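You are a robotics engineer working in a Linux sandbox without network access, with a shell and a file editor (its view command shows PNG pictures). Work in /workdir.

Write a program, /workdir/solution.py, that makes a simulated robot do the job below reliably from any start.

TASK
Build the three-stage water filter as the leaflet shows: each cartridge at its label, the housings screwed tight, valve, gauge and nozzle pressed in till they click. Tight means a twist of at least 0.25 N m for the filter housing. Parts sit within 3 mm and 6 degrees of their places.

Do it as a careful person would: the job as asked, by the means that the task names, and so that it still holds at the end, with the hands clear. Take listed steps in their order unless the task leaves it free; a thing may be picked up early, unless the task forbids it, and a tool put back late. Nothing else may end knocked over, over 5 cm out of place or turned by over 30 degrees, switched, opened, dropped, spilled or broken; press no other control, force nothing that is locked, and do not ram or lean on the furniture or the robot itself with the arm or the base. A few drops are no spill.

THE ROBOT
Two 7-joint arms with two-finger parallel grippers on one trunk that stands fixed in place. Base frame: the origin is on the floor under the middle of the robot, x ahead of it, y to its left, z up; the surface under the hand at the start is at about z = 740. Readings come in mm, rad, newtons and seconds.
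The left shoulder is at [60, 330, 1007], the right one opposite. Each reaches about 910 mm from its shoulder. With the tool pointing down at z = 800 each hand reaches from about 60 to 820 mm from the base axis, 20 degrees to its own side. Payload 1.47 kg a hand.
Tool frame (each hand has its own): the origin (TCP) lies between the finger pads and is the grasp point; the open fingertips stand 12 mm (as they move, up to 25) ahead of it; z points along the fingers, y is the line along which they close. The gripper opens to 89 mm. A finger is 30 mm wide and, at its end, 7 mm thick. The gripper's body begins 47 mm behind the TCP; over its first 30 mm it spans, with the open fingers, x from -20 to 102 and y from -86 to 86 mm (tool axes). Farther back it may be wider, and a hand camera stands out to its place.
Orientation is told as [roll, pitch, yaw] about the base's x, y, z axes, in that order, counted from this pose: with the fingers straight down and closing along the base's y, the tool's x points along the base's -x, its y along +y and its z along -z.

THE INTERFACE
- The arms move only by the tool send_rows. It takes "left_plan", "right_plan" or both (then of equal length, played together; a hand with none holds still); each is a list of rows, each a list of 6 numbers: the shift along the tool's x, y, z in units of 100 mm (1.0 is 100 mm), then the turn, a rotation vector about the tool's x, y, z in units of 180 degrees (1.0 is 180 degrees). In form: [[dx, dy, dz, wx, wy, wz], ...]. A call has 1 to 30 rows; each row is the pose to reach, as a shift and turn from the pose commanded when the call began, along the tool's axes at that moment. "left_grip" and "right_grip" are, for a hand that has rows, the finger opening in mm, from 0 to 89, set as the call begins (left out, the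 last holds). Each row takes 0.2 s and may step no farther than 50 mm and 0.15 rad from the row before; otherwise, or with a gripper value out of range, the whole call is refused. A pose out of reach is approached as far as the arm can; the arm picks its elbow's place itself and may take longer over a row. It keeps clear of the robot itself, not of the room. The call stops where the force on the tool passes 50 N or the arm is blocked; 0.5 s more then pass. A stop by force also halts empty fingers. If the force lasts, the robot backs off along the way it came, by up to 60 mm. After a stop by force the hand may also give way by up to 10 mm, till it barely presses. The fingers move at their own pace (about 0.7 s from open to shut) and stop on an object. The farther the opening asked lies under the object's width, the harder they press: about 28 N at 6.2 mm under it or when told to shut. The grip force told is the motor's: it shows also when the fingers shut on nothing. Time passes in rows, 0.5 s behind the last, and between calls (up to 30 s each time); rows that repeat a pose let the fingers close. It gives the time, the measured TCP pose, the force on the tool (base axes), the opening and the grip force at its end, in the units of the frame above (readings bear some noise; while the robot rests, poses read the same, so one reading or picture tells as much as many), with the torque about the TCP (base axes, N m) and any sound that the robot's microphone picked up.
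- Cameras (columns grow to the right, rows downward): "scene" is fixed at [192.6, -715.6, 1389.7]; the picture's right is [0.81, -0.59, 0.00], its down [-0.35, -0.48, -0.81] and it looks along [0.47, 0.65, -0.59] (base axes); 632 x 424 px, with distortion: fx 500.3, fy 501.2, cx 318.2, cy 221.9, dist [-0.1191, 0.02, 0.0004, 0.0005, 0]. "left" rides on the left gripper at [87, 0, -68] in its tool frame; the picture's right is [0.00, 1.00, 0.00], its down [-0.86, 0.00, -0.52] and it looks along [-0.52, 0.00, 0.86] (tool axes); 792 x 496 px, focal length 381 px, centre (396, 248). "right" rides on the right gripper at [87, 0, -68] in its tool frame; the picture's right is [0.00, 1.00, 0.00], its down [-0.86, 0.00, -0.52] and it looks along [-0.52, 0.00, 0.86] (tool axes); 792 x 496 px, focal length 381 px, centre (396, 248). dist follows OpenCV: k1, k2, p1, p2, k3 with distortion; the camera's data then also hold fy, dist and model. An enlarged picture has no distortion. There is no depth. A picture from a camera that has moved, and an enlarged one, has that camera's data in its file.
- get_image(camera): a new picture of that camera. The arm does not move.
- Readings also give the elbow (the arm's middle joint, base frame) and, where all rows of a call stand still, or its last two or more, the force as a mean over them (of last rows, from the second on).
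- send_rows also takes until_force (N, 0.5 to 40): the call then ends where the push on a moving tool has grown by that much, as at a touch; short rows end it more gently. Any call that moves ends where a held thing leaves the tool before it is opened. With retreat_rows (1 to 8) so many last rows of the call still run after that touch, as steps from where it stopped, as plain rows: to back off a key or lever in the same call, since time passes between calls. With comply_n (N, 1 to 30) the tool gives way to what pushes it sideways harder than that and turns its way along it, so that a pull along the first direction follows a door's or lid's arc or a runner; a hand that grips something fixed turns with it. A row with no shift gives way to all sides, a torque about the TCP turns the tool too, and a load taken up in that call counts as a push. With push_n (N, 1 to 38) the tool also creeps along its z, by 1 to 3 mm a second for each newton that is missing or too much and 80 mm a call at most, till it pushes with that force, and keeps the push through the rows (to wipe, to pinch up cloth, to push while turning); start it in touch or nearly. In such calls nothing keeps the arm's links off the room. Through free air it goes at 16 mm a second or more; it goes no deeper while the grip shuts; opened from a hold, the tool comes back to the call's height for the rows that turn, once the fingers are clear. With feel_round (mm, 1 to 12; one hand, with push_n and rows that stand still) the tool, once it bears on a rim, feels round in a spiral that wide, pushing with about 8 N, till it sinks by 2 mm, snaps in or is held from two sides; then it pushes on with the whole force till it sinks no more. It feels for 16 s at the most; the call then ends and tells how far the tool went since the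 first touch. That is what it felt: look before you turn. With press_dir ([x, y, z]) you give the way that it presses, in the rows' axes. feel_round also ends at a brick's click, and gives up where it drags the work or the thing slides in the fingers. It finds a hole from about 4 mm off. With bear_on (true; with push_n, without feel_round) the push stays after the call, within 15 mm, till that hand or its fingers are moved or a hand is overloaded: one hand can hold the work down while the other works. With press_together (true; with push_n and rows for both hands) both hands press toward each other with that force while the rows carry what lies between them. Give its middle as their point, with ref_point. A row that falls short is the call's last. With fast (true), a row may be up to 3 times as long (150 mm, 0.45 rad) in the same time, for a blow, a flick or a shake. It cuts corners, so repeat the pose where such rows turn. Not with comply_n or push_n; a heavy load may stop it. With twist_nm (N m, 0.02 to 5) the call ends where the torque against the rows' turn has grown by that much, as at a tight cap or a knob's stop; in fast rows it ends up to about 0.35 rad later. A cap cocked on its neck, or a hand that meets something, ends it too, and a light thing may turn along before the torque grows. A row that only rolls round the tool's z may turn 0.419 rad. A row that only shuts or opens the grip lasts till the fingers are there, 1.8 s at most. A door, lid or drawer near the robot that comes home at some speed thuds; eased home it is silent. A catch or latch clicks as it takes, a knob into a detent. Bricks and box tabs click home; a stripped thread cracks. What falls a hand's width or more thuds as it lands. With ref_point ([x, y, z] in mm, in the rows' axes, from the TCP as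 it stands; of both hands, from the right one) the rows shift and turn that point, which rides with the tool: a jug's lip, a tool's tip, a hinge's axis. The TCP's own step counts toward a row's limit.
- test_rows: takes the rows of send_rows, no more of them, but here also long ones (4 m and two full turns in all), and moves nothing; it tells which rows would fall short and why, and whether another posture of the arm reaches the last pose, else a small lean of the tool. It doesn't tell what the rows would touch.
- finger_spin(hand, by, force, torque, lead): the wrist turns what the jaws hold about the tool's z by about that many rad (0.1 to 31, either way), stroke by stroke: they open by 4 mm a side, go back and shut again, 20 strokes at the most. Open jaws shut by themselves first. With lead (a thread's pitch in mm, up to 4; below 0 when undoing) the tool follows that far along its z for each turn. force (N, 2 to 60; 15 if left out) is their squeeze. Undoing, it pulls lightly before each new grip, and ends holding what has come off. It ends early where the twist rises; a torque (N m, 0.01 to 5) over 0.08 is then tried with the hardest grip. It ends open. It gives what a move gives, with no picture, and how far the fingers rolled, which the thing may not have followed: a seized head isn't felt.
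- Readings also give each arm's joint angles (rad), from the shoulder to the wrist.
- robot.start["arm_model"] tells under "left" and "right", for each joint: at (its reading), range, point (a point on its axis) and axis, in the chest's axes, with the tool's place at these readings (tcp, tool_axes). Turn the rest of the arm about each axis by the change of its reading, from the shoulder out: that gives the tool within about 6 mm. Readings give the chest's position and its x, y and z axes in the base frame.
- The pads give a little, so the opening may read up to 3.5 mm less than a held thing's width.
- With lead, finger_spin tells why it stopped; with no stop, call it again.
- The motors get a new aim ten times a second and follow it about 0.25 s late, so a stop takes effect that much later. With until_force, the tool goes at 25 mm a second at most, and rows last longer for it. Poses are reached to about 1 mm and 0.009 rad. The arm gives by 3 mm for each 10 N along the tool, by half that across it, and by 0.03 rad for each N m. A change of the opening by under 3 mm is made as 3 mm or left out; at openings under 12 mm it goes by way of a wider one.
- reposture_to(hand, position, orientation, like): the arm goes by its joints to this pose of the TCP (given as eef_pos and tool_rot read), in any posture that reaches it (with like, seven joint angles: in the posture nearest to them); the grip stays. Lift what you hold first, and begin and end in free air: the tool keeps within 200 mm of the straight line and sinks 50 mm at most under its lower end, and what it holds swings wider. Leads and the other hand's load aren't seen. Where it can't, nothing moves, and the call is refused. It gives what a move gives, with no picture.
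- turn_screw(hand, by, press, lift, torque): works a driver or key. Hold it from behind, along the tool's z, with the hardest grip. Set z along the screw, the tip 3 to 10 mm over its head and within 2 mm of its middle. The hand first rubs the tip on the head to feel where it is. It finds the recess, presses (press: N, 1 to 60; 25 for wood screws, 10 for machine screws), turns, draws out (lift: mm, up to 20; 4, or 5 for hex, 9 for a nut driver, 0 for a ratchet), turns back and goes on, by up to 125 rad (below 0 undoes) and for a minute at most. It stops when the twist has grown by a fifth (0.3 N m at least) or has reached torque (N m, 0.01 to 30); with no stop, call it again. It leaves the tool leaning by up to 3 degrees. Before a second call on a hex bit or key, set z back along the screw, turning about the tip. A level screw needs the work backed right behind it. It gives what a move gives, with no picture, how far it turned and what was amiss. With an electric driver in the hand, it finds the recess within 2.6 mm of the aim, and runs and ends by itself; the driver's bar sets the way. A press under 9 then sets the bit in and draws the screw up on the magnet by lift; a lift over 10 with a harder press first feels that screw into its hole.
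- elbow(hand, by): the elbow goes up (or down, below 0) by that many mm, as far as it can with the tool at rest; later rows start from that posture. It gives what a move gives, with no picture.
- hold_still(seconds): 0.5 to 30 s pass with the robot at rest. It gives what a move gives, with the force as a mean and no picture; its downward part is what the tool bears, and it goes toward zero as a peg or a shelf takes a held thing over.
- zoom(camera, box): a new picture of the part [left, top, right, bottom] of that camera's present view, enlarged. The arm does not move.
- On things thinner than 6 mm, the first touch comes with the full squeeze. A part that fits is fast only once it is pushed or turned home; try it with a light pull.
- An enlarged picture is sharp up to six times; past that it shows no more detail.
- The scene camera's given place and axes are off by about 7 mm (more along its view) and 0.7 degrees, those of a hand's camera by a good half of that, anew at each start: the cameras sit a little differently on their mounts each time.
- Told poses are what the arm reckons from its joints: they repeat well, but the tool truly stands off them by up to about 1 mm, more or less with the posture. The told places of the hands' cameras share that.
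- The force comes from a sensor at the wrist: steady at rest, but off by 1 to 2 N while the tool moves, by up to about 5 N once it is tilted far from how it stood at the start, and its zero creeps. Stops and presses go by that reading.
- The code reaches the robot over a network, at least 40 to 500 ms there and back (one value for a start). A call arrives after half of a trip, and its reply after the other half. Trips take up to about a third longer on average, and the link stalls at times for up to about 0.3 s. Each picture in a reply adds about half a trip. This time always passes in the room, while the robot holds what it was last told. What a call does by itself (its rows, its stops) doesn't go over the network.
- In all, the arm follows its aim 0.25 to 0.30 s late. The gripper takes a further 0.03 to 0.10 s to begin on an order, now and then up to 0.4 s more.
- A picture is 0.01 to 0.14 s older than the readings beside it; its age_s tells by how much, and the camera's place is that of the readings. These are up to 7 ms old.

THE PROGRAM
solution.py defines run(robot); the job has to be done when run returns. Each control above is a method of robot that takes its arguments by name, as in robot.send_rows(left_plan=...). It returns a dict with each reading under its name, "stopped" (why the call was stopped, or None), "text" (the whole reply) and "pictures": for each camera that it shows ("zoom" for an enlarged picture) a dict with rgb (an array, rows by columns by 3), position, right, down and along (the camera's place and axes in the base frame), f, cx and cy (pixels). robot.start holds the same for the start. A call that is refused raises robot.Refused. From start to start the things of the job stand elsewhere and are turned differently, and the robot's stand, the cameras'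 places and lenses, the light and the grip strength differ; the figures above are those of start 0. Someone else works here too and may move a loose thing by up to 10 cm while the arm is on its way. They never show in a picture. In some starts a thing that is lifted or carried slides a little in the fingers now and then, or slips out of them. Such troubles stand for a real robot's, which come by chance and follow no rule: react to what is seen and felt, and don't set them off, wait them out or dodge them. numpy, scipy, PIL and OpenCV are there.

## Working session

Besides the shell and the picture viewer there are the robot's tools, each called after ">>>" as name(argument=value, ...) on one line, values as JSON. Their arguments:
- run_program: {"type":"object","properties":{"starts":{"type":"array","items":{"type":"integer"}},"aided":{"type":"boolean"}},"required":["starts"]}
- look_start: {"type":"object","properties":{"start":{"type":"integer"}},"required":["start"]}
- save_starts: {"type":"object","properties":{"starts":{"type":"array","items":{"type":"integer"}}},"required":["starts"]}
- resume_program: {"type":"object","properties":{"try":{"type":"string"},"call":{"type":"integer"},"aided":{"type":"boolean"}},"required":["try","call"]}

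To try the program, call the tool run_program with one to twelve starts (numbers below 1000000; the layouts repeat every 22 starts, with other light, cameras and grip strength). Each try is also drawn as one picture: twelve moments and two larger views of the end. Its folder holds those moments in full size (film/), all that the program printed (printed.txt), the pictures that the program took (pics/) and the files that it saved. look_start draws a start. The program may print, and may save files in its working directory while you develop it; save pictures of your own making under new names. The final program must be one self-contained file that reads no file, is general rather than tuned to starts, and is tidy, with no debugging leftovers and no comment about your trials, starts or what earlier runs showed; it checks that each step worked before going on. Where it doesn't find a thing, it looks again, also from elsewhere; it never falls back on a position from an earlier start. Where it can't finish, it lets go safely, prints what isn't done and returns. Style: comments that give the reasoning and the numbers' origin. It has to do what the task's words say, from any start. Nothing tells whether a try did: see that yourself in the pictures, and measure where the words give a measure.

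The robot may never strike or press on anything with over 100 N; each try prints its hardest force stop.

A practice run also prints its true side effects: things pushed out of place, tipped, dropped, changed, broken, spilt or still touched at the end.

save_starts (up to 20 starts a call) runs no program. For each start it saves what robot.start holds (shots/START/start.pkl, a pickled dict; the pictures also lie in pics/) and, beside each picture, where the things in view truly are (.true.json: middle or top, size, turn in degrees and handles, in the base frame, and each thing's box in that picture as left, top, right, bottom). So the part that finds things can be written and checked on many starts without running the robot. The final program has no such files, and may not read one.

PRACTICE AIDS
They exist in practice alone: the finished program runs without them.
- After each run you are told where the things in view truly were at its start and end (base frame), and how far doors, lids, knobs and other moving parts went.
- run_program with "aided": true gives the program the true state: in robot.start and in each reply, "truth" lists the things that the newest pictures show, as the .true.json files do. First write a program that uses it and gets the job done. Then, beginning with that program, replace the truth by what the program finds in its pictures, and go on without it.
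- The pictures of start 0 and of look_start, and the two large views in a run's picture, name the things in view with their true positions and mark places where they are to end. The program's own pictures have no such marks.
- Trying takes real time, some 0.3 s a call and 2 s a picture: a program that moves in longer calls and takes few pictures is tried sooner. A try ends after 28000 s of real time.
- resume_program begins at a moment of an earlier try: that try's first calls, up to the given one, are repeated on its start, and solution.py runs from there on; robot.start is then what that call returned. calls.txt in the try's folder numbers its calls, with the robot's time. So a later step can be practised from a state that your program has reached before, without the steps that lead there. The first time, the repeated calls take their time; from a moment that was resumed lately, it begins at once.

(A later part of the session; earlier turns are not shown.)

```bash
cd /workdir && cat src/p7_job.py
```

```text
# ---------------------------------------------------------------------------
# Keeping track of the things, and getting about among them.
# ---------------------------------------------------------------------------

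# What there is to find. Those things come first that hide or hold others.
STANDS = [HOLDER, FITTING_BLOCK, TUBE_BLOCK]
STOCK = [LEAFLET, *STANDS, *[RING] * 3, *CARTRIDGES.values(), *[HOUSING] * 3, VALVE, GAUGE, NOZZLE, *[TUBE] * 3]
IN_REACH = (150, -1050), (1150, 1050)
OVER_LEAFLET = 1020.0  # the leaflet is the tallest thing; its top stands at 1004
SURE, DOUBTFUL = 0.2, 0.12  # things have a merit of 0.25 to 0.7 where they are, and near 0 elsewhere


def viewpoint(eye, yaw, lean):
    """The tool pose that puts its camera at `eye`. At a lean of 31 degrees that looks straight down."""
    attitude = turn(z=rad(yaw)) @ pose(TOOL_DOWN) @ turn(y=rad(lean))
    return shift(*eye) @ attitude @ shift(*-CAMERA[:3, 3])


def backed(stance):
    return stance.tool @ shift(z=-stance.back)


class Bench:
    """The table with what is known to be on it, and the two arms."""

    def __init__(self, robot):
        self.arms = [Arm(robot, "left"), Arm(robot, "right")]
        self.things = []
        self.room = Room(self.arms, self.things, OVER_LEAFLET)
        self.manifold = self.table = None
        self.slid = {kind: np.zeros(3) for kind in STANDS}  # how far the hands have moved these

    def all_of(self, kind):
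        return [thing for thing in self.things if thing.kind is kind]

    def clicks(self):
        return sum(arm.clicks for arm in self.arms)

    # --- getting about ---

    def go(self, arm, tool, joints=None):
        """Takes an arm to a pose: straight if that is near, else up, across and down."""
        (joints,), _ = arm.chain.solve(tool, joints)
        if not self.room.straight(arm, tool, joints):
            self.rise(arm)
            for stop in self.room.route(arm, self.room.clear_above(arm, tool, joints)[1]):
                arm.swing(stop)
        arm.line(tool)

    def rise(self, arm):
        arm.line(self.room.clear_above(arm, arm.aim, arm.joints)[0])

    def park(self, *arms):
        for arm in arms:
            if apart(arm.pose, parking(arm)) > 20:
                self.go(arm, parking(arm))

    def use(self, arm):
        """Only one arm at a time is over the table."""
        self.park(*(other for other in self.arms if other is not arm))

    def hover(self, stance, height=HOVER):
        arm = stance.arm
        self.use(arm)
        arm.grip(stance.opening)
        self.go(arm, raised(backed(stance), height), stance.joints)

    def withdraw(self, stance):
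        """Lets go of what the hand holds, and leaves it by the planned way."""
        arm = stance.arm
        arm.load = None
        arm.grip(stance.opening)
        if stance.back:
            arm.line(arm.aim @ shift(z=-stance.back), 8)
        arm.line(raised(arm.aim, HOVER), 10)

    # --- looking ---

    def pictures_from(self, arm, tools):
        """Pictures from those of some poses that an arm can take safely."""
        views = []
        for tool in tools:
            joints, good = arm.chain.solve(tool)
            if good[0] and (self.room.clearance(arm, tool, joints)[:, 0] > (AMPLE - 5, -5)).all():
                self.use(arm)
                self.go(arm, tool)
                if not arm.load and arm.opening < WIDEST - 5:
                    arm.grip(WIDEST)
                views.append(arm.picture())
        return views

    def overview(self, aside=0.0):
        """Eight pictures from 460 mm above the table, which show each place in reach at least twice."""
        return [view for arm in self.arms for view in self.pictures_from(arm, [
            viewpoint((x - abs(aside), arm.side * y + aside, 1200), 180, 31)
            for x, y in ((480, 560), (780, 520), (780, 170), (480, 170))])]

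    def look_round(self, arm, spot, distance, count):
        """Pictures of a spot, from sides that differ as much as the arm allows."""
        tools = [viewpoint(spot, yaw, lean) @ CAMERA @ shift(z=-distance) @ inverse(CAMERA)
                 for lean in (45, 0, 60, 20) for yaw in range(180, 540, 30)]
        joints, good = arm.chain.solve(tools)
        good &= (self.room.clearance(arm, tools, joints).T > (AMPLE - 5, -5)).all(1)
        tools, chosen = [tool for tool, fine in zip(tools, good) if fine], []
        while tools and len(chosen) < count:
            chosen.append(max(tools, key=lambda tool: min((apart(tool @ CAMERA, other @ CAMERA) for other in chosen), default=0)))
        return self.pictures_from(arm, sorted(chosen, key=lambda tool: wrap(yaw_of(tool))))

    def working_arm(self):
        return max(self.arms, key=lambda arm: apart(arm.pose, parking(arm)))

    def nearest_arm(self, spot):
        return min(self.arms, key=lambda arm: np.linalg.norm(arm.chain.shoulder - spot))

    def survey(self):
        """Finds the manifold, calibrates both cameras on it, and then finds all the rest."""
        for arm in self.arms:
            arm.line(raised(arm.aim, max(0, OVER_LEAFLET + 90 - arm.pose[2, 3])))
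        views = []
        for aside in (0, 70, -70):
            views = views[-8:] + self.overview(aside)
            plan = Plan(views, [], *IN_REACH)
            self.table = plan.table()
            found = [plan.search(kind, self.table) for kind in (MANIFOLD, LEAFLET)]
            if min(worth for worth, _ in found) > SURE:
                break
        else:
            raise Trouble("the manifold and the leaflet are not to be seen")
        self.manifold, leaflet = (thing for _, thing in found)
        self.manifold.fitted = True
        self.things += [self.manifold, leaflet]
        self.room.cruise = CRUISE
        middle = apply(self.manifold.pose, (0, 0, DECK))
        close = [view for arm in self.arms[::-1] for view in self.look_round(arm, middle + (0, 50 * arm.side, 0), 270, 4)]
        calibrate(self.arms, self.manifold, views + close)
        self.things.remove(leaflet)  # it is found anew, now that the cameras are known
        self.take_stock(views, *IN_REACH)
        for aside in (70, -70):
            if self.missing():
                self.take_stock(self.overview(aside), *IN_REACH)
        return close

    def missing(self):
        return list((collections.Counter(STOCK) - collections.Counter(thing.kind for thing in self.things)).elements())

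    def take_stock(self, views, low, high, fallen=False):
        """Forgets the things that new pictures show to be gone, and looks for all that are missing.
        A poor match is looked at from nearer by."""
        for thing in list(self.things):
            inside = (low < thing.middle[:2]).all() and (thing.middle[:2] < high).all()
            if inside and not thing.fitted and self.gone(thing, views):
                self.things.remove(thing)
        for kind in self.missing():
            worth, thing = Plan(views, self.things, low, high).search(kind, self.table, fallen)
            if DOUBTFUL / 2 < worth < 1.4 * SURE:
                views = views + self.look_round(self.nearest_arm(thing.middle), thing.middle, 260, 3)
                worth, thing = Plan(views, self.things, low, high).search(kind, self.table, fallen)
            if worth > SURE:
                self.things.append(thing)

    def gone(self, thing, views, doubt=3.0):
        """Whether pictures show that a thing is not where it was. If it is there, its pose is refined."""
        others = [other for other in self.things if other is not thing]
        some = thing.skin[::len(thing.kind.skin) // 30]
        views = best_views(thing, [view for view in views if view.sees(some, others).mean() > 0.4], others) if views else []
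        if not views:
            return False
        found = Thing(thing.kind, thing.pose)
        fit(found, views, others, (doubt, doubt, 0, 0, 0, doubt / max(thing.kind.radius, 40)))
        if merit(found, views, others) < DOUBTFUL:
            return True
        thing.pose = found.pose
        return False

    def search_near(self, spot):
        """Looks for what is missing: round a spot first, and then all over the table."""
        spot = np.array([*spot[:2], TABLE])
        self.take_stock(self.look_round(self.nearest_arm(spot), spot, 360, 4), spot[:2] - 260, spot[:2] + 260, True)
        if self.missing():
            self.take_stock(self.overview(), *IN_REACH, True)


# ---------------------------------------------------------------------------
# Handling single things.
# ---------------------------------------------------------------------------

class Hands(Bench):
    """Picking things up and setting them down."""

    def picks(self, thing, anyhow=False):
        """The ways to take a part so that it can be fitted, or else to take a thing anyhow."""
        if thing.kind is not RING:
            return self.room.picks(thing, itertools.chain(rod_grips(thing) if thing.kind not in STANDS else (),
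                                                          loose_grips(thing) if anyhow else ()))
        holder, peg, side = self.holder_of(thing), self.peg_under(thing), self.raised_side(thing)
        frame = turn(z=yaw_of(holder.pose) + math.pi / 2) if holder else np.eye(4)
        sides = [(bool(holder) * 0.5 * abs(spin[1, 0]), (frame @ spin)[:3, 0]) for spin in ROUND[::2]]
        return self.room.picks(thing, ring_grips(thing, sides if side is None else [(0, side)], TABLE if peg is None else peg[2]))

    def holder_of(self, ring):
        return next((holder for holder in self.all_of(HOLDER) if holder.distance(ring.middle) < 8), None)

    def peg_under(self, ring):
        """The top of the holder's post or the manifold's boss that a ring lies on, if any."""
        pegs = [apply(holder.pose, (x, 0, PEG_TOP)) for holder in self.all_of(HOLDER) for x in POSTS]
        pegs += [apply(self.manifold.pose, (x, 0, BOSS_TOP)) for x in BOSSES]
        return next((peg for peg in pegs if np.linalg.norm(peg - ring.middle) < 22), None)

    def raised_side(self, ring):
        """The side at which a ring stands up, if it does. Round a peg it can lie flat only within
        2.1 mm of the middle, and its offset is seen better than its tilt."""
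        peg = self.peg_under(ring)
        if peg is not None and np.linalg.norm((peg - ring.middle)[:2]) > 3:
            return unit((peg - ring.middle) * (1, 1, 0))
        return unit(-ring.pose[:3, 2] * (1, 1, 0)) if tilt_of(ring.pose) > rad(8) else None

    def come_to(self, thing, plan):
        """Hovers over a thing, ready to grip it. It or a neighbour may have been moved since they were
        last seen. One picture can mislead in the hand's shadow, so it only calls for a closer look."""
        for _ in range(3):
            move = plan()
            if not move:
                raise Trouble(f"there is no way to move the {thing.kind.name}")
            self.hover(move.pick)
            view, before = move.pick.arm.picture(), thing.pose
            for other in [other for other in self.things if not other.fitted and apart(other.pose, before) < 200]:
                if self.gone(other, [view]) and not other.doubted:
                    other.doubted = True
                    raise Trouble(f"the {other.kind.name} seems not to be where it was")
            change = thing.pose @ inverse(before)
            if np.linalg.norm(apply(change, move.pick.tool[:3, 3]) - move.pick.tool[:3, 3]) < 3:
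                return move._replace(pick=move.pick._replace(tool=change @ move.pick.tool))
        raise Trouble(f"the {thing.kind.name} does not keep still")

    def reach_in(self, stance):
        """Goes from the hover to the grip, stopping at any touch."""
        arm = stance.arm
        arm.line(raised(backed(stance), arm.aim[2, 3] - backed(stance)[2, 3]))
        for tool in (backed(stance), stance.tool) if stance.back else (stance.tool,):
            if arm.touch(tool, 5, 2.5) and apart(arm.pose, tool) > 2.5:
                raise Trouble("the fingers met something on their way")
        arm.settle(stance.tool)

    @staticmethod
    def close_on(arm, thing, held, least, most):
        """Shuts the fingers, which have to stop between two openings."""
        arm.grip(0)
        if not least < arm.opening < most:
            raise Trouble(f"the fingers did not close on the {thing.kind.name}", None if thing.fitted else thing)
        arm.load, arm.held = thing, held

    def grasp(self, thing, plan):
        """Takes hold of a thing as `plan` says, and returns that move."""
        move = self.come_to(thing, plan)
        arm = move.pick.arm
        if thing.kind is RING:
            for push in (0, 2, 4):
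                if self.holder_of(thing) and self.raised_side(thing) is None:
                    self.cock(thing, move.pick, push)
                    move = self.come_to(thing, plan)
                    arm = move.pick.arm
            self.reach_in(move.pick)
            # The ring is 4 mm high, so the fingertips have to be right down; yet they must not drag.
            if arm.touch(raised(arm.aim, -7), 2, 0.6):
                arm.follow([raised(arm.aim, 0.5)])
            self.close_on(arm, thing, inverse(arm.pose) @ thing.pose, 4.2, 16)
        else:
            # The pads' give hides up to 3.5 mm, and a part may roll to a narrower side.
            self.reach_in(move.pick)
            self.close_on(arm, thing, move.grip.held, 5 if move.grip.swing else max(5, move.grip.width - 10), move.grip.width + 6)
        return move

    def take(self, thing, plan):
        """Picks a thing up, and returns the arm."""
        arm = self.grasp(thing, plan).pick.arm
        if arm.touch(raised(arm.aim, 30), 14, 3):
            raise Trouble(f"the {thing.kind.name} is stuck")
        return arm

    def slide(self, stand, plan):
        """Slides a block or the holder along the table: what is not lifted can't be dropped."""
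        move = self.grasp(stand, plan)
        arm, before = move.pick.arm, stand.middle
        arm.touch(raised(move.put.tool, arm.aim[2, 3] + 0.5 - move.put.tool[2, 3]), 10, 3)
        self.slid[stand.kind] += stand.middle - before
        self.withdraw(move.put)
        self.gone(stand, [arm.picture()], 5)

    def cock(self, ring, stance, push):
        """A ring lies too close round its peg for a finger to get inside. So one finger pushes its
        wall inward and upward, till that side rides on top of the peg."""
        arm, peg = stance.arm, self.peg_under(ring)
        side = unit((stance.tool[:3, :3] @ (0, 1, 0)) * (1, 1, 0))
        side *= np.sign(side @ (stance.tool[:3, 3] - ring.middle))

        def finger(reach, height):
            return ring_tool(peg + (height - PEG_TOP) * UP, side, pose(stance.tool[:3, :3]), reach, 66)

        arm.grip(66)
        self.reach_in(stance._replace(tool=finger(33, 12), back=0))
        arm.line(finger(27, 12.5), 3)
        arm.line(finger(20.5 - push, 21.8), 1.9)
        arm.line(raised(arm.aim, HOVER), 12)
        view = arm.picture()
< truncated lines 307-523 >
...make_room(thing):
                break
        raise Trouble(f"no hand gets at the {thing.kind.name}")

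    def prepare(self):
        """The housings will bar the way to fittings that lie behind the manifold, so those are fetched
        beforehand. The gauge goes first, as it topples at a touch; then those that need no room made."""
        built = [Thing(HOUSING, raised(place.frame, place.home)) for place in self.places if place.kind is HOUSING]

        def room():
            return Room(self.arms, built + [thing for thing in self.things if thing.kind in (MANIFOLD, LEAFLET, *STANDS, *TOP_GRIPS)])

        places = sorted((place for place in self.places if place.kind in TOP_GRIPS), key=lambda place: place.kind is not GAUGE)
        for place in [place for place in places if not self.bring_near(self.loose(place)[0], place, room())]:
            self.find_way(self.loose(place)[0], place, room())

    def loose(self, place):
        """The parts that there are for a place. One that lies on the manifold is in the way, so it comes first."""
        things = [thing for thing in self.all_of(place.kind) if not thing.fitted]
        if not things:
            raise Trouble(f"no {place.kind.name} is to be seen")
        return [thing for thing in things if self.manifold.distance(thing.skin).min() < 3 and thing.skin[:, 2].min() > TABLE + 5] or things

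    def fetch(self, place):
        """Takes the handiest part for a place, and returns the arm."""
        loose = self.loose(place)
        thing = min(loose, key=lambda thing: getattr(self.direct(thing, place), "cost", DEAREST)) if len(loose) > 1 else loose[0]
        self.find_way(thing, place, self.room)
        return self.take(thing, lambda: self.direct(thing, place))

    # --- fitting it ---

    def mouth(self, place, view):
        """Where a part's lower end has to enter, as seen in the same picture as the part: so the
        errors of the arm and the camera cancel. A core tube may lean in its bore."""
        manifold = Thing(MANIFOLD, self.manifold.pose)
        fit(manifold, [view], [thing for thing in self.things if thing is not self.manifold], (0.8, 0.8, 0.5, 0, 0, 0))
        foot = manifold.pose @ inverse(self.manifold.pose) @ place.frame
        if place.kind in CARTRIDGES.values():
            tube = min(self.all_of(TUBE), key=lambda tube: apart(tube.pose, foot))
            tube.pose = raised(foot, DECK)
            fit(tube, [view], self.things, (0.3, 0.3, 0.3, 0.015, 0.015, 0), raised(foot, BOSS_TOP - 7))
            return apply(tube.pose, (0, 0, place.entry - DECK)), foot[:3, 3]
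        return apply(foot, (0, 0, place.entry)), foot[:3, 3]

    def aim(self, arm, place, felt):
        """Holds the load upright just over its place. Returns the stance, the mouth and the foot of that
        place, and the tool's pose for the load's lower end at the origin. The load is measured from
        24 mm up: lower down, the mouth's rim would be taken for its own."""
        thing = arm.load
        goals = place.goals
        for gap in (36, 16, 16) if thing.kind is RING else (24, 24, 24):
            stance = self.put(arm, goals, place.rise)
            self.go(arm, raised(stance.tool, place.entry - place.rest + gap), stance.joints)
            view = arm.picture()
            self.measure_load(arm, view, felt)
            if thing.kind is RING and tilt_of(thing.pose) > rad(25):
                raise Trouble("the seal ring hangs askew")
            mouth, foot = self.mouth(place, view)
            held = self.present_grip(arm).held
            now = arm.pose @ held
            goals = [(3 * twisted(spin, np.eye(4)), shift(*foot + place.rest * UP) @ upright(now) @ spin) for spin in ROUND]
            if gap < 36 and tilt_of(now) < rad(3) and np.linalg.norm((now[:3, 3] - mouth)[:2]) < 4:
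                break
        tool = upright(now) @ inverse(held)
        arm.settle(shift(*mouth + 14 * UP) @ tool)  # still clear, if the load has slid since
        return stance, mouth, foot, tool

    def insert(self, arm, place):
        """Aims the load at its place, lowers it by feel, and lets it go."""
        thing, place.clicks = arm.load, self.clicks()
        for attempt in range(3):
            stance, mouth, foot, tool = self.aim(arm, place, attempt > 0)
            rest = foot + place.rest * UP
            if thing.kind is RING:
                # The inner finger comes to rest on the boss, and from there the ring falls round it.
                arm.touch(shift(*mouth - 3 * UP) @ tool, 2, 0.8)
                break
            # A fitting meets its seal 4 mm down. Other parts may seem up to 12 mm higher than they are, after a slide.
            aimed = mouth[2] - 3.5 if thing.kind in TOP_GRIPS else rest[2]
            self.lower(arm, aimed, [shift(*point) @ tool for point in (mouth - 5 * UP, rest - 4 * UP)])
            if thing.pose[2, 3] < min(mouth[2] - 1.5, aimed + 12):
                break
            # What holds it up is a rim, which tells how high its end truly is.
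            rim = min((mouth[2], foot[2] + BOSS_TOP), key=lambda height: abs(height - thing.pose[2, 3]))
            arm.held = inverse(arm.pose) @ raised(thing.pose, rim - thing.pose[2, 3])
            arm.line(raised(arm.aim, mouth[2] + 24 - rim), 8)
        else:
            raise Trouble(f"the {thing.kind.name} does not go into its place")
        if thing.kind in TOP_GRIPS:
            self.push_past_seal(arm, rest)
        unsure = thing.kind in (TUBE, *CARTRIDGES.values()) and abs(thing.pose[2, 3] - rest[2]) > 2.5
        arm.follow([raised(arm.aim, 0.5)])
        self.withdraw(stance)
        if thing.kind not in TOP_GRIPS:
            self.see_in_place(thing, place, arm.picture(), place.home if thing.kind is RING else place.rest)
        if unsure:
            self.feel_in_place(thing, place)
        place.thing, thing.fitted = thing, True

    @staticmethod
    def lower(arm, height, way):
        """Lowers the load till it rests. Where a rim holds it up, the hand feels round for the hole:
        gently, or the part would swing in the fingers."""
        for tool in way:
            if arm.touch(tool, 3.5):
                break
        before = math.inf
        while height + 1.8 < arm.load.pose[2, 3] < before - 1.5:
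            before = arm.load.pose[2, 3]
            arm.follow([arm.aim] * 2, push_n=5, feel_round=4, press_dir=(-arm.aim[2, :3]).tolist())
            if arm.load.pose[2, 3] > height:
                arm.follow([raised(arm.aim, 1)])
                arm.touch(raised(arm.aim, height - 4 - arm.load.pose[2, 3]), 3.5)

    def push_past_seal(self, arm, foot):
        """Sets a fitting upright in the mouth of its port, and pushes it in so far that it stands alone."""
        self.measure_load(arm, arm.picture())
        now = arm.load.pose
        if tilt_of(now) > rad(2):
            arm.line(shift(*foot[:2], now[2, 3] + 0.5) @ upright(now) @ inverse(arm.held), 1)
        # The fingers begin to slide along it at about 22 N.
        arm.press(24, now[2, 3] - foot[2] - 1.2)

    def see_in_place(self, thing, place, view, height):
        """Makes sure that a round part stands at its place."""
        others = [other for other in self.things if other is not thing]
        seat = raised(place.frame, height)
        seated = Thing(thing.kind, seat)
        fit(seated, [view], others, (0.8, 0.8, 1, 0.02, 0.02, 0), seat)
        worth = merit(seated, [view], others)
        if thing.kind is RING:
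            cocked = [Thing(RING, seat @ way @ shift(3, 0, 7.5) @ turn(y=rad(16))) for way in ROUND[::3]]
            for guess in cocked:
                fit(guess, [view], others, (3, 3, 1, 0.06, 0.06, 0))
            guess = max(cocked, key=lambda guess: merit(guess, [view], others))
            if merit(guess, [view], others) > worth + 0.03 and tilt_of(guess.pose) > rad(8):
                thing.pose = guess.pose
                raise Trouble("the seal ring lies cocked on its boss")
        if worth < DOUBTFUL:
            raise Trouble(f"the {thing.kind.name} is not at its place", thing)
        thing.pose = seat

    def feel_in_place(self, thing, place):
        """Makes sure by touch that a part is down. A core tube is the highest thing at its boss, so
        for a cartridge the fingers come down on either side of it."""
        arm, foot = self.set_fingers_on(thing, 22 * (thing.kind in CARTRIDGES.values()))
        arm.line(raised(arm.aim, HOVER))
        thing.pose = raised(place.frame, foot - TABLE)
        if abs(foot - TABLE - place.home) > 2.5:
            fit(thing, [arm.picture()], self.things, (3, 3, 0, 0, 0, 0))
            raise Trouble(f"the {thing.kind.name} is not down in its place", None if foot > TABLE + place.home else thing)

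    def tighten(self, place):
        """Screws a housing down on its ring, and feels that it is down. The thread's pitch is 3 mm."""
        thing = place.thing
        stance = self.from_above(thing, 76, 54)
        arm = stance.arm
        self.hover(stance, 40)
        self.reach_in(stance)
        tight = any("torque" in arm.call("finger_spin", None, hand=arm.name, by=22, force=20, torque=TIGHT, lead=3)
                    for _ in range(2))
        self.withdraw(stance)
        self.feel_in_place(thing, place)
        if not tight:
            raise Trouble("the housing does not come tight")

    def inspect(self, place):
        """Finds how deep a fitting stands in its port, how it leans and which way it faces."""
        thing = place.thing
        others = [other for other in self.things if other is not thing]
        views = self.look_round(self.working_arm(), apply(place.frame, (0, 0, 75)), 230, 3)
        seat = raised(place.frame, place.rest)
        guesses = [Thing(thing.kind, raised(seat, height) @ spin) for height in (-4, 3)
                   for spin in (ROUND[::2] if thing.kind.one_sided else ROUND[:1])]
        for doubt, keep in (((0.4, 0.4, 2.5, 0.03, 0.03, 0.15), 4), ((0.3, 0.3, 1, 0.02, 0.02, 0.07), 1)):
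            for guess in guesses:
                fit(guess, views, others, doubt, seat, rough=keep > 1)
            guesses = sorted(guesses, key=lambda guess: -merit(guess, views, others))[:keep]
        if merit(guesses[0], views, others) < DOUBTFUL:
            raise Trouble(f"the {thing.kind.name} is not in its port", thing)
        thing.pose = guesses[0].pose
        if thing.kind is GAUGE:
            thing.pose = thing.pose @ turn(z=dial_turn(thing, views))

    def seat(self, place):
        """Turns a fitting the way the leaflet shows, and presses it home. That takes more than the
        grip can pass on, so the fingertips bear on the shoulder of valve or nozzle, or on the gauge's rim."""
        thing = place.thing
        for attempt in range(6):
            self.inspect(place)
            error = wrap(yaw_of(place.frame) - yaw_of(thing.pose))
            height = thing.pose[2, 3] - TABLE
            # The gauge meets its catch only 1 mm over its home, so the height alone proves nothing.
            # Without a click, a part is home only if the hardest push has thrice failed to move it.
            home = height < place.home + SEALED / 2 and (self.clicks() > place.clicks or attempt > 2)
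            if home and abs(error) < rad(2.5 + attempt / 2):
                return
            error = np.clip(error, -2.4, 2.4)  # the wrist's range always has room for this much
            tips, width = TOP_GRIPS[thing.kind]
            stance = self.from_above(thing, tips, width, error)
            arm = stance.arm
            self.hover(stance, 45)
            self.reach_in(stance)
            self.close_on(arm, thing, inverse(stance.tool) @ thing.pose, width - 4, width + 4)
            arm.settle(shift(*place.frame[:2, 3], TABLE + height) @ turn(z=yaw_of(thing.pose) + error) @ inverse(arm.held))
            if not home and thing.kind is not GAUGE:
                arm.press(HARDEST, 20)
            self.withdraw(stance)
            if not home and thing.kind is GAUGE:
                arm, _ = self.set_fingers_on(thing, 26)
                arm.press(HARDEST - 3, 20)
                arm.line(raised(arm.aim, 20))
        raise Trouble(f"the {thing.kind.name} does not go home")

    def fill(self, place):
        if not place.thing:
            arm = next((arm for arm in self.arms if arm.load), None) or self.fetch(place)
            self.insert(arm, place)
        if place.kind is HOUSING:
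            self.tighten(place)
        elif place.kind in TOP_GRIPS:
            self.seat(place)
        place.done = True

    # --- when something goes wrong ---

    def free_hand(self, arm):
        """Leaves an arm empty and above the things."""
        if arm.load and not arm.load.fitted:
            self.rise(arm)
            # If the fingers are in the way, it has to drop the last bit.
            self.set_down(arm, [(i + drop, raised(where, drop)) for i, poses in enumerate(self.table_poses(arm.load))
                                for where in poses for drop in (0, 12, 24, 48)])
        arm.load = None
        if apart(arm.pose, parking(arm)) > 20:
            arm.grip(arm.opening + 14)
            self.rise(arm)

    def recover(self):
        """Frees the hands, and looks where the trouble was."""
        spot = self.lost.pop() if self.lost else self.working_arm().pose[:3, 3]
        for arm in self.arms:
            self.free_hand(arm)
        self.search_near(spot)

    def persist(self, step, *arguments):
        """Does a step. After trouble it recovers and tries anew."""
        for attempt in range(ATTEMPTS):
            try:
                if attempt:
                    self.recover()
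                return step(*arguments)
            except Trouble as trouble:
                print(f"Trying again, as {trouble}.")
                if trouble.lost:
                    self.things.remove(trouble.lost)
                    self.lost.append(trouble.lost.middle)
                    for place in self.places:
                        if place.thing is trouble.lost:
                            place.thing, place.done = None, False
        raise Trouble(f"{ATTEMPTS} attempts have failed")

    def build(self):
        self.lay_out(self.survey())
        for place in self.places:
            if place is self.places[3]:
                self.persist(self.prepare)
            self.persist(self.fill, place)

    def leave(self):
        """Sets down whatever is still held, and takes the hands away."""
        for arm in self.arms:
            try:
                self.free_hand(arm)
                self.park(arm)
            except Trouble as trouble:
                print(f"The {arm.name} arm stays where it is, as {trouble}.")


def run(robot):
    job = Job(robot)
    try:
        job.build()
    except Trouble as trouble:
        undone = [place.kind.name for place in job.places if not place.done] or ["all parts"]
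        print(f"Giving up, as {trouble}. Not fitted: {', '.join(undone)}.")
    job.leave()
```

```bash
cd /workdir && sed -n 300,530p src/p7_job.py
```

```text
        arm.grip(66)
        self.reach_in(stance._replace(tool=finger(33, 12), back=0))
        arm.line(finger(27, 12.5), 3)
        arm.line(finger(20.5 - push, 21.8), 1.9)
        arm.line(raised(arm.aim, HOVER), 12)
        view = arm.picture()
        self.gone(self.holder_of(ring), [view], 4)
        ring.pose = shift(*self.peg_under(ring) - 4 * side - 1.5 * UP) @ turn(*rad(4) * np.cross(side, UP))
        fit(ring, [view], self.things, (4, 4, 1, 0.04, 0.04, 0))

    def measure_load(self, arm, view, felt=False):
        """Finds how a part really sits in the fingers. They keep it in their middle plane, but in
        that plane it may have slid or swung. These look much alike, unless the height of its end has
        just been `felt`. A ring may tip about the line along which it is held.
        Each guess is a slide, a doubt, and a handicap for how unlikely it is."""
        thing, axis = arm.load, arm.load.pose[:3, 2]
        if thing.kind is RING:
            frame = arm.pose @ shift(z=fingertip(arm.opening))
            guesses = [(0, (1.5, 1, 1, 0.08, 0.04, 0), 0), (0, (4, 1.5, 3, 0.3, 0.15, 0), 0.06)]
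        else:
            sideways = unit(np.cross(arm.pose[:3, 1], axis))
            pads = apply(arm.pose, (0, 0, fingertip(arm.opening) - PAD))
            frame = pose(np.column_stack([sideways, np.cross(axis, sideways), axis]),
                         thing.pose[:3, 3] + axis * (axis @ (pads - thing.pose[:3, 3])))
            spin = thing.kind.one_sided
            firm, loose = (0.8, 0.6, 1.2, 0.008, 0.02, 0.2 * spin), (2.5, 0.6, 2.5, 0.008, 0.1, 0.3 * spin)
            guesses = [(slide, firm, 0.03 * bool(slide)) for slide in range(-18, 7, 3)]
            guesses += [(slide, loose, 0.14) for slide in range(-15, 6, 5)]
            if felt:
                guesses = [(0, np.multiply(loose, (1, 1, 0.2, 1, 1, 1)), 0)]
        others = [other for other in self.things if other is not thing]
        usual, tried = len(support(thing, [view], others)), []
        for slide, doubt, handicap in guesses:
            guess = Thing(thing.kind, shift(*slide * axis) @ thing.pose)
            fit(guess, [view], others, doubt, frame)
            # Summed, not averaged: a guess that explains more of the part's length is the better one.
            tried.append(((support(guess, [view], others) - 0.3).sum() - handicap * usual, guess.pose))
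        thing.pose = max(tried, key=lambda entry: entry[0])[1]
        arm.held = inverse(arm.pose) @ thing.pose

    @staticmethod
    def present_grip(arm):
        """The grip by which the load is aimed. A ring counts as lying flat at the height of the
        fingertips, as it falls flat when it is let go."""
        if arm.load.kind is not RING:
            return Grip(0, arm.pose, arm.held, arm.opening + 1)
        tips = apply(arm.pose, [(x, 0, fingertip(arm.opening)) for x in (-PAD, PAD)])[:, 2].min()
        return Grip(0, arm.pose, inverse(arm.pose) @ shift(*arm.load.middle[:2], tips), 6)

    def put(self, arm, goals, rise=HOVER):
        """The stance in which an arm's load gets to one of some poses."""
        stance = self.room.put(arm, arm.load, self.present_grip(arm), goals, rise)
        if not stance:
            raise Trouble(f"the {arm.load.kind.name} is held so that it can't be set down")
        return stance

    def table_poses(self, thing):
        """Groups of poses in which a thing could rest on the free table, with room all round for a
        hand. Its present attitude comes first, and the places that both arms reach best."""
        spots = np.array([(x, y, TABLE + 10.0) for x in range(340, 700, 20) for y in range(-400, 401, 20)
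                          if cv2.pointPolygonTest(self.table, (x, y), True) > 60])
        room = np.min([other.distance(spots) for other in self.things if other is not thing], 0)
        costs, chosen = 3 * ramp(room, 130, 50) + np.hypot(spots[:, 0] - 460, spots[:, 1] / 1.5) / 150, []
        for i in np.argsort(costs):
            if room[i] > 55 and all(np.linalg.norm(spots[i] - spot) > 110 for spot in chosen):
                chosen.append(spots[i])
        rests = [rest for rest, _ in thing.kind.rests if rest[2, 2] > -0.5 and apply(rest, thing.kind.fine)[:, 2].min() < 1]
        if thing.kind is RING:
            rests = [shift(z=3)]
        elif abs(thing.pose[2, 2]) < 0.25:
            rests.insert(0, shift(*-thing.middle[:2], -apply(thing.pose, thing.kind.fine)[:, 2].min()) @ thing.pose)
        for rest, spot in itertools.product(rests, chosen[:3]):
            yield [shift(*spot[:2], TABLE) @ spin @ rest for spin in ROUND[::2]]

    def set_down(self, arm, goals):
        """Sets the load down gently on the table, and sees where it has come to rest."""
        thing, stance = arm.load, self.put(arm, goals)
        self.go(arm, raised(stance.tool, 40), stance.joints)
        arm.touch(raised(arm.aim, TABLE - 8 - thing.skin[:, 2].min()), 3)
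        arm.follow([raised(arm.aim, 0.5)])
        thing.pose = arm.pose @ self.present_grip(arm).held
        self.withdraw(stance)
        thing.pose = raised(thing.pose, TABLE - apply(thing.pose, thing.kind.fine)[:, 2].min())
        if self.gone(thing, [arm.picture()], 6):
            raise Trouble(f"the {thing.kind.name} has rolled away", thing)

    def from_above(self, thing, tips, width, turning=0.0):
        """The easiest stance of a hand along a standing part's axis, with the fingertips `tips` mm over
        that part's foot, from which the wrist can turn it by some angle. A spout has to lie along the pads."""
        grips = [grip_at(0, thing.pose @ shift(z=tips + PAD) @ spin @ pose(TOOL_DOWN), width, thing.pose)
                 for spin in ROUND[::12 if thing.kind is NOZZLE else 1]]
        stances = [self.room.stance(strain + 0.2 * (apart(arm.pose, parking(arm)) < 20), arm, grips[i].tool, joints, thing, thing.pose, width)
                   for arm in self.arms for strain, i, joints in self.room.reachable(arm, [grip.tool for grip in grips], 45)
                   if arm.chain.can_roll(joints, turning)]
        if not any(stances):
            raise Trouble(f"no hand gets at the {thing.kind.name} from above")
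        return min(filter(None, stances), key=lambda stance: stance.cost)

    def set_fingers_on(self, thing, opening):
        """Sets the fingertips lightly on top of a standing part. Returns the arm and how high the part's foot is."""
        top = thing.kind.top
        stance = self.from_above(thing, top + 6, opening)._replace(opening=opening, back=0)
        arm = stance.arm
        self.hover(stance, 15)
        arm.touch(raised(stance.tool, -20), 3)
        return arm, arm.pose[2, 3] - fingertip(opening) - top


# ---------------------------------------------------------------------------
# The job.
# ---------------------------------------------------------------------------

TIGHT = 0.45     # N m: the 0.25 asked for, and room for the thread's friction and the sensor's error
HARDEST = 47.0   # N: push fits take up to 45, and the robot stops at 50
SEALED = 5.0     # mm over its home: here a fitting has passed its seal, stands firm and meets its catch
# For each fitting: the fingertips' height and its width where it is held from above.
TOP_GRIPS = {VALVE: (55, 12), GAUGE: (32, 38), NOZZLE: (49, 8)}
ATTEMPTS = 8


class Place:
    """Where a part belongs. Over the manifold's foot, its lower end meets what guides it at the
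    height `entry`, is let go at `rest`, and ends at `home`."""

    def __init__(self, kind, frame, entry, rest, home):
        self.kind, self.frame, self.entry, self.rest, self.home = kind, frame, entry, rest, home
        self.thing, self.done = None, False
        self.clicks = 0  # how many had been heard before the part was put in
        self.goals = [(0, raised(frame, rest) @ spin) for spin in ROUND]
        self.rise = max(entry - rest + 28, HOVER)


def upright(where):
    """The attitude nearest to a pose's in which its z axis points up."""
    axis = np.cross(where[:3, 2], UP)
    return turn(*unit(axis) * tilt_of(where)) @ pose(where[:3, :3])


class Job(Hands):
    def __init__(self, robot):
        super().__init__(robot)
        self.places = []
        self.lost = []  # where things were last seen

    def lay_out(self, views):
        """The places in the leaflet's order. Each cartridge has the colour of its label."""
        def at(x, y=0.0, facing=0.0):
            return self.manifold.pose @ shift(x, y) @ turn(z=rad(facing))

        def share(label, colour):
            points = apply(self.manifold.pose, label.skin(3))
            return sum(view.sample(view.colours[colour], view.project(points)[0])[view.sees(points, self.things)].sum(dtype=float)
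                       for view in views)

        colours = max(itertools.permutations(CARTRIDGES), key=lambda order: np.prod([1 + share(*pair) for pair in zip(LABELS, order)]))
        tube_top = DECK + 88
        self.places = [
            *(Place(RING, at(x), BOSS_TOP, BOSS_TOP + 3, DECK) for x in BOSSES),
            *(Place(TUBE, at(x), BOSS_TOP, DECK, DECK) for x in BOSSES),
            *(Place(CARTRIDGES[colour], at(x), tube_top, BOSS_TOP, BOSS_TOP) for x, colour in zip(BOSSES, colours)),
            *(Place(HOUSING, at(x), tube_top, BOSS_TOP - 3, DECK + RING_HEIGHT) for x in BOSSES),
            *(Place(kind, at(*port, facing), PORT_TOP, PORT_TOP - STEM + SEALED, PORT_TOP - STEM)
              for kind, port, facing in ((VALVE, VALVE_PORT, -90), (GAUGE, GAUGE_PORT, 0), (NOZZLE, NOZZLE_PORT, 0)))]

    # --- getting a part into a hand ---

    def direct(self, thing, place, room=None, limit=DEAREST):
        """The move straight to a place. A ring that leans steeply has to be laid flat first."""
        if thing.kind is RING and tilt_of(thing.pose) > rad(22):
            return None
        return (room or self.room).move(thing, self.picks(thing), place.goals, place.rise, limit)

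    def move_to(self, thing, goals, picks, limit=DEAREST):
        """Takes a thing to one of some poses, if that can be done."""
        def plan():
            return self.room.move(thing, self.picks(thing, True), goals, HOVER, limit)

        if not goals or not self.room.move(thing, picks, goals, HOVER, limit):
            return False
        if thing.kind in STANDS:
            self.slide(thing, plan)
        else:
            self.set_down(self.take(thing, plan), goals)
        return True

    def bring_near(self, thing, place, room):
        """Takes a part to a stopover on the table if that makes its way easier. Says whether it has a way then."""
        direct = self.direct(thing, place, room)
        if direct and direct.cost < CHEAP:
            return True
        picks = self.picks(thing, True)
        for poses in itertools.islice(self.table_poses(thing), 9 if self.room.first_pick(thing, picks) else 0):
            alike = abs(poses[0][2, 2]) > 0.5 and not thing.kind.one_sided
            onward = [self.direct(Thing(thing.kind, where), place, room.without(thing), CHEAP) for where in poses[:1 if alike else None]]
            goals = [(move.cost / 2, where) for move, where in zip(itertools.cycle(onward), poses) if move]
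            if self.move_to(thing, goals, picks, direct.cost if direct else DEAREST):
                return True
        return bool(direct)

    def make_room(self, thing):
        """Moves a neighbour away from a part that no hand gets at, best one that alone is to blame.
        Another part is set aside. A stand has to stay within 5 cm of its place, so it is slid by 4 at most."""
        picks = self.picks(thing, True)
        near = [other for other in self.things if other is not thing and not other.fitted and other.kind is not LEAFLET
                and other.distance(thing.skin).min() < 70 and not (other.kind is RING and self.holder_of(other))]
        for other in sorted(near, key=lambda other: (not self.room.without(other).first_pick(thing, picks), other.distance(thing.middle))):
            if other.kind in STANDS:
                goals = []
                for spin in ROUND[::3]:
                    way = [shift(*share * (38 * spin[:3, 0] - self.slid[other.kind])) @ other.pose for share in (0.3, 0.6, 1)]
                    pick = self.room.free(other, way) and self.room.without(other, Thing(other.kind, way[-1])).first_pick(thing, picks)
                    goals += [(pick.cost, way[-1])] if pick else []
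            else:
                goals = [(i, where) for i, poses in enumerate(self.table_poses(other)) for where in poses]
            if self.move_to(other, goals, self.picks(other, True)):
                return True
        return False

    def find_way(self, thing, place, room):
        for _ in range(3):
            if self.bring_near(thing, place, room):
                return
            if not self.make_room(thing):
                break
        raise Trouble(f"no hand gets at the {thing.kind.name}")

    def prepare(self):
        """The housings will bar the way to fittings that lie behind the manifold, so those are fetched
        beforehand. The gauge goes first, as it topples at a touch; then those that need no room made."""
        built = [Thing(HOUSING, raised(place.frame, place.home)) for place in self.places if place.kind is HOUSING]
```

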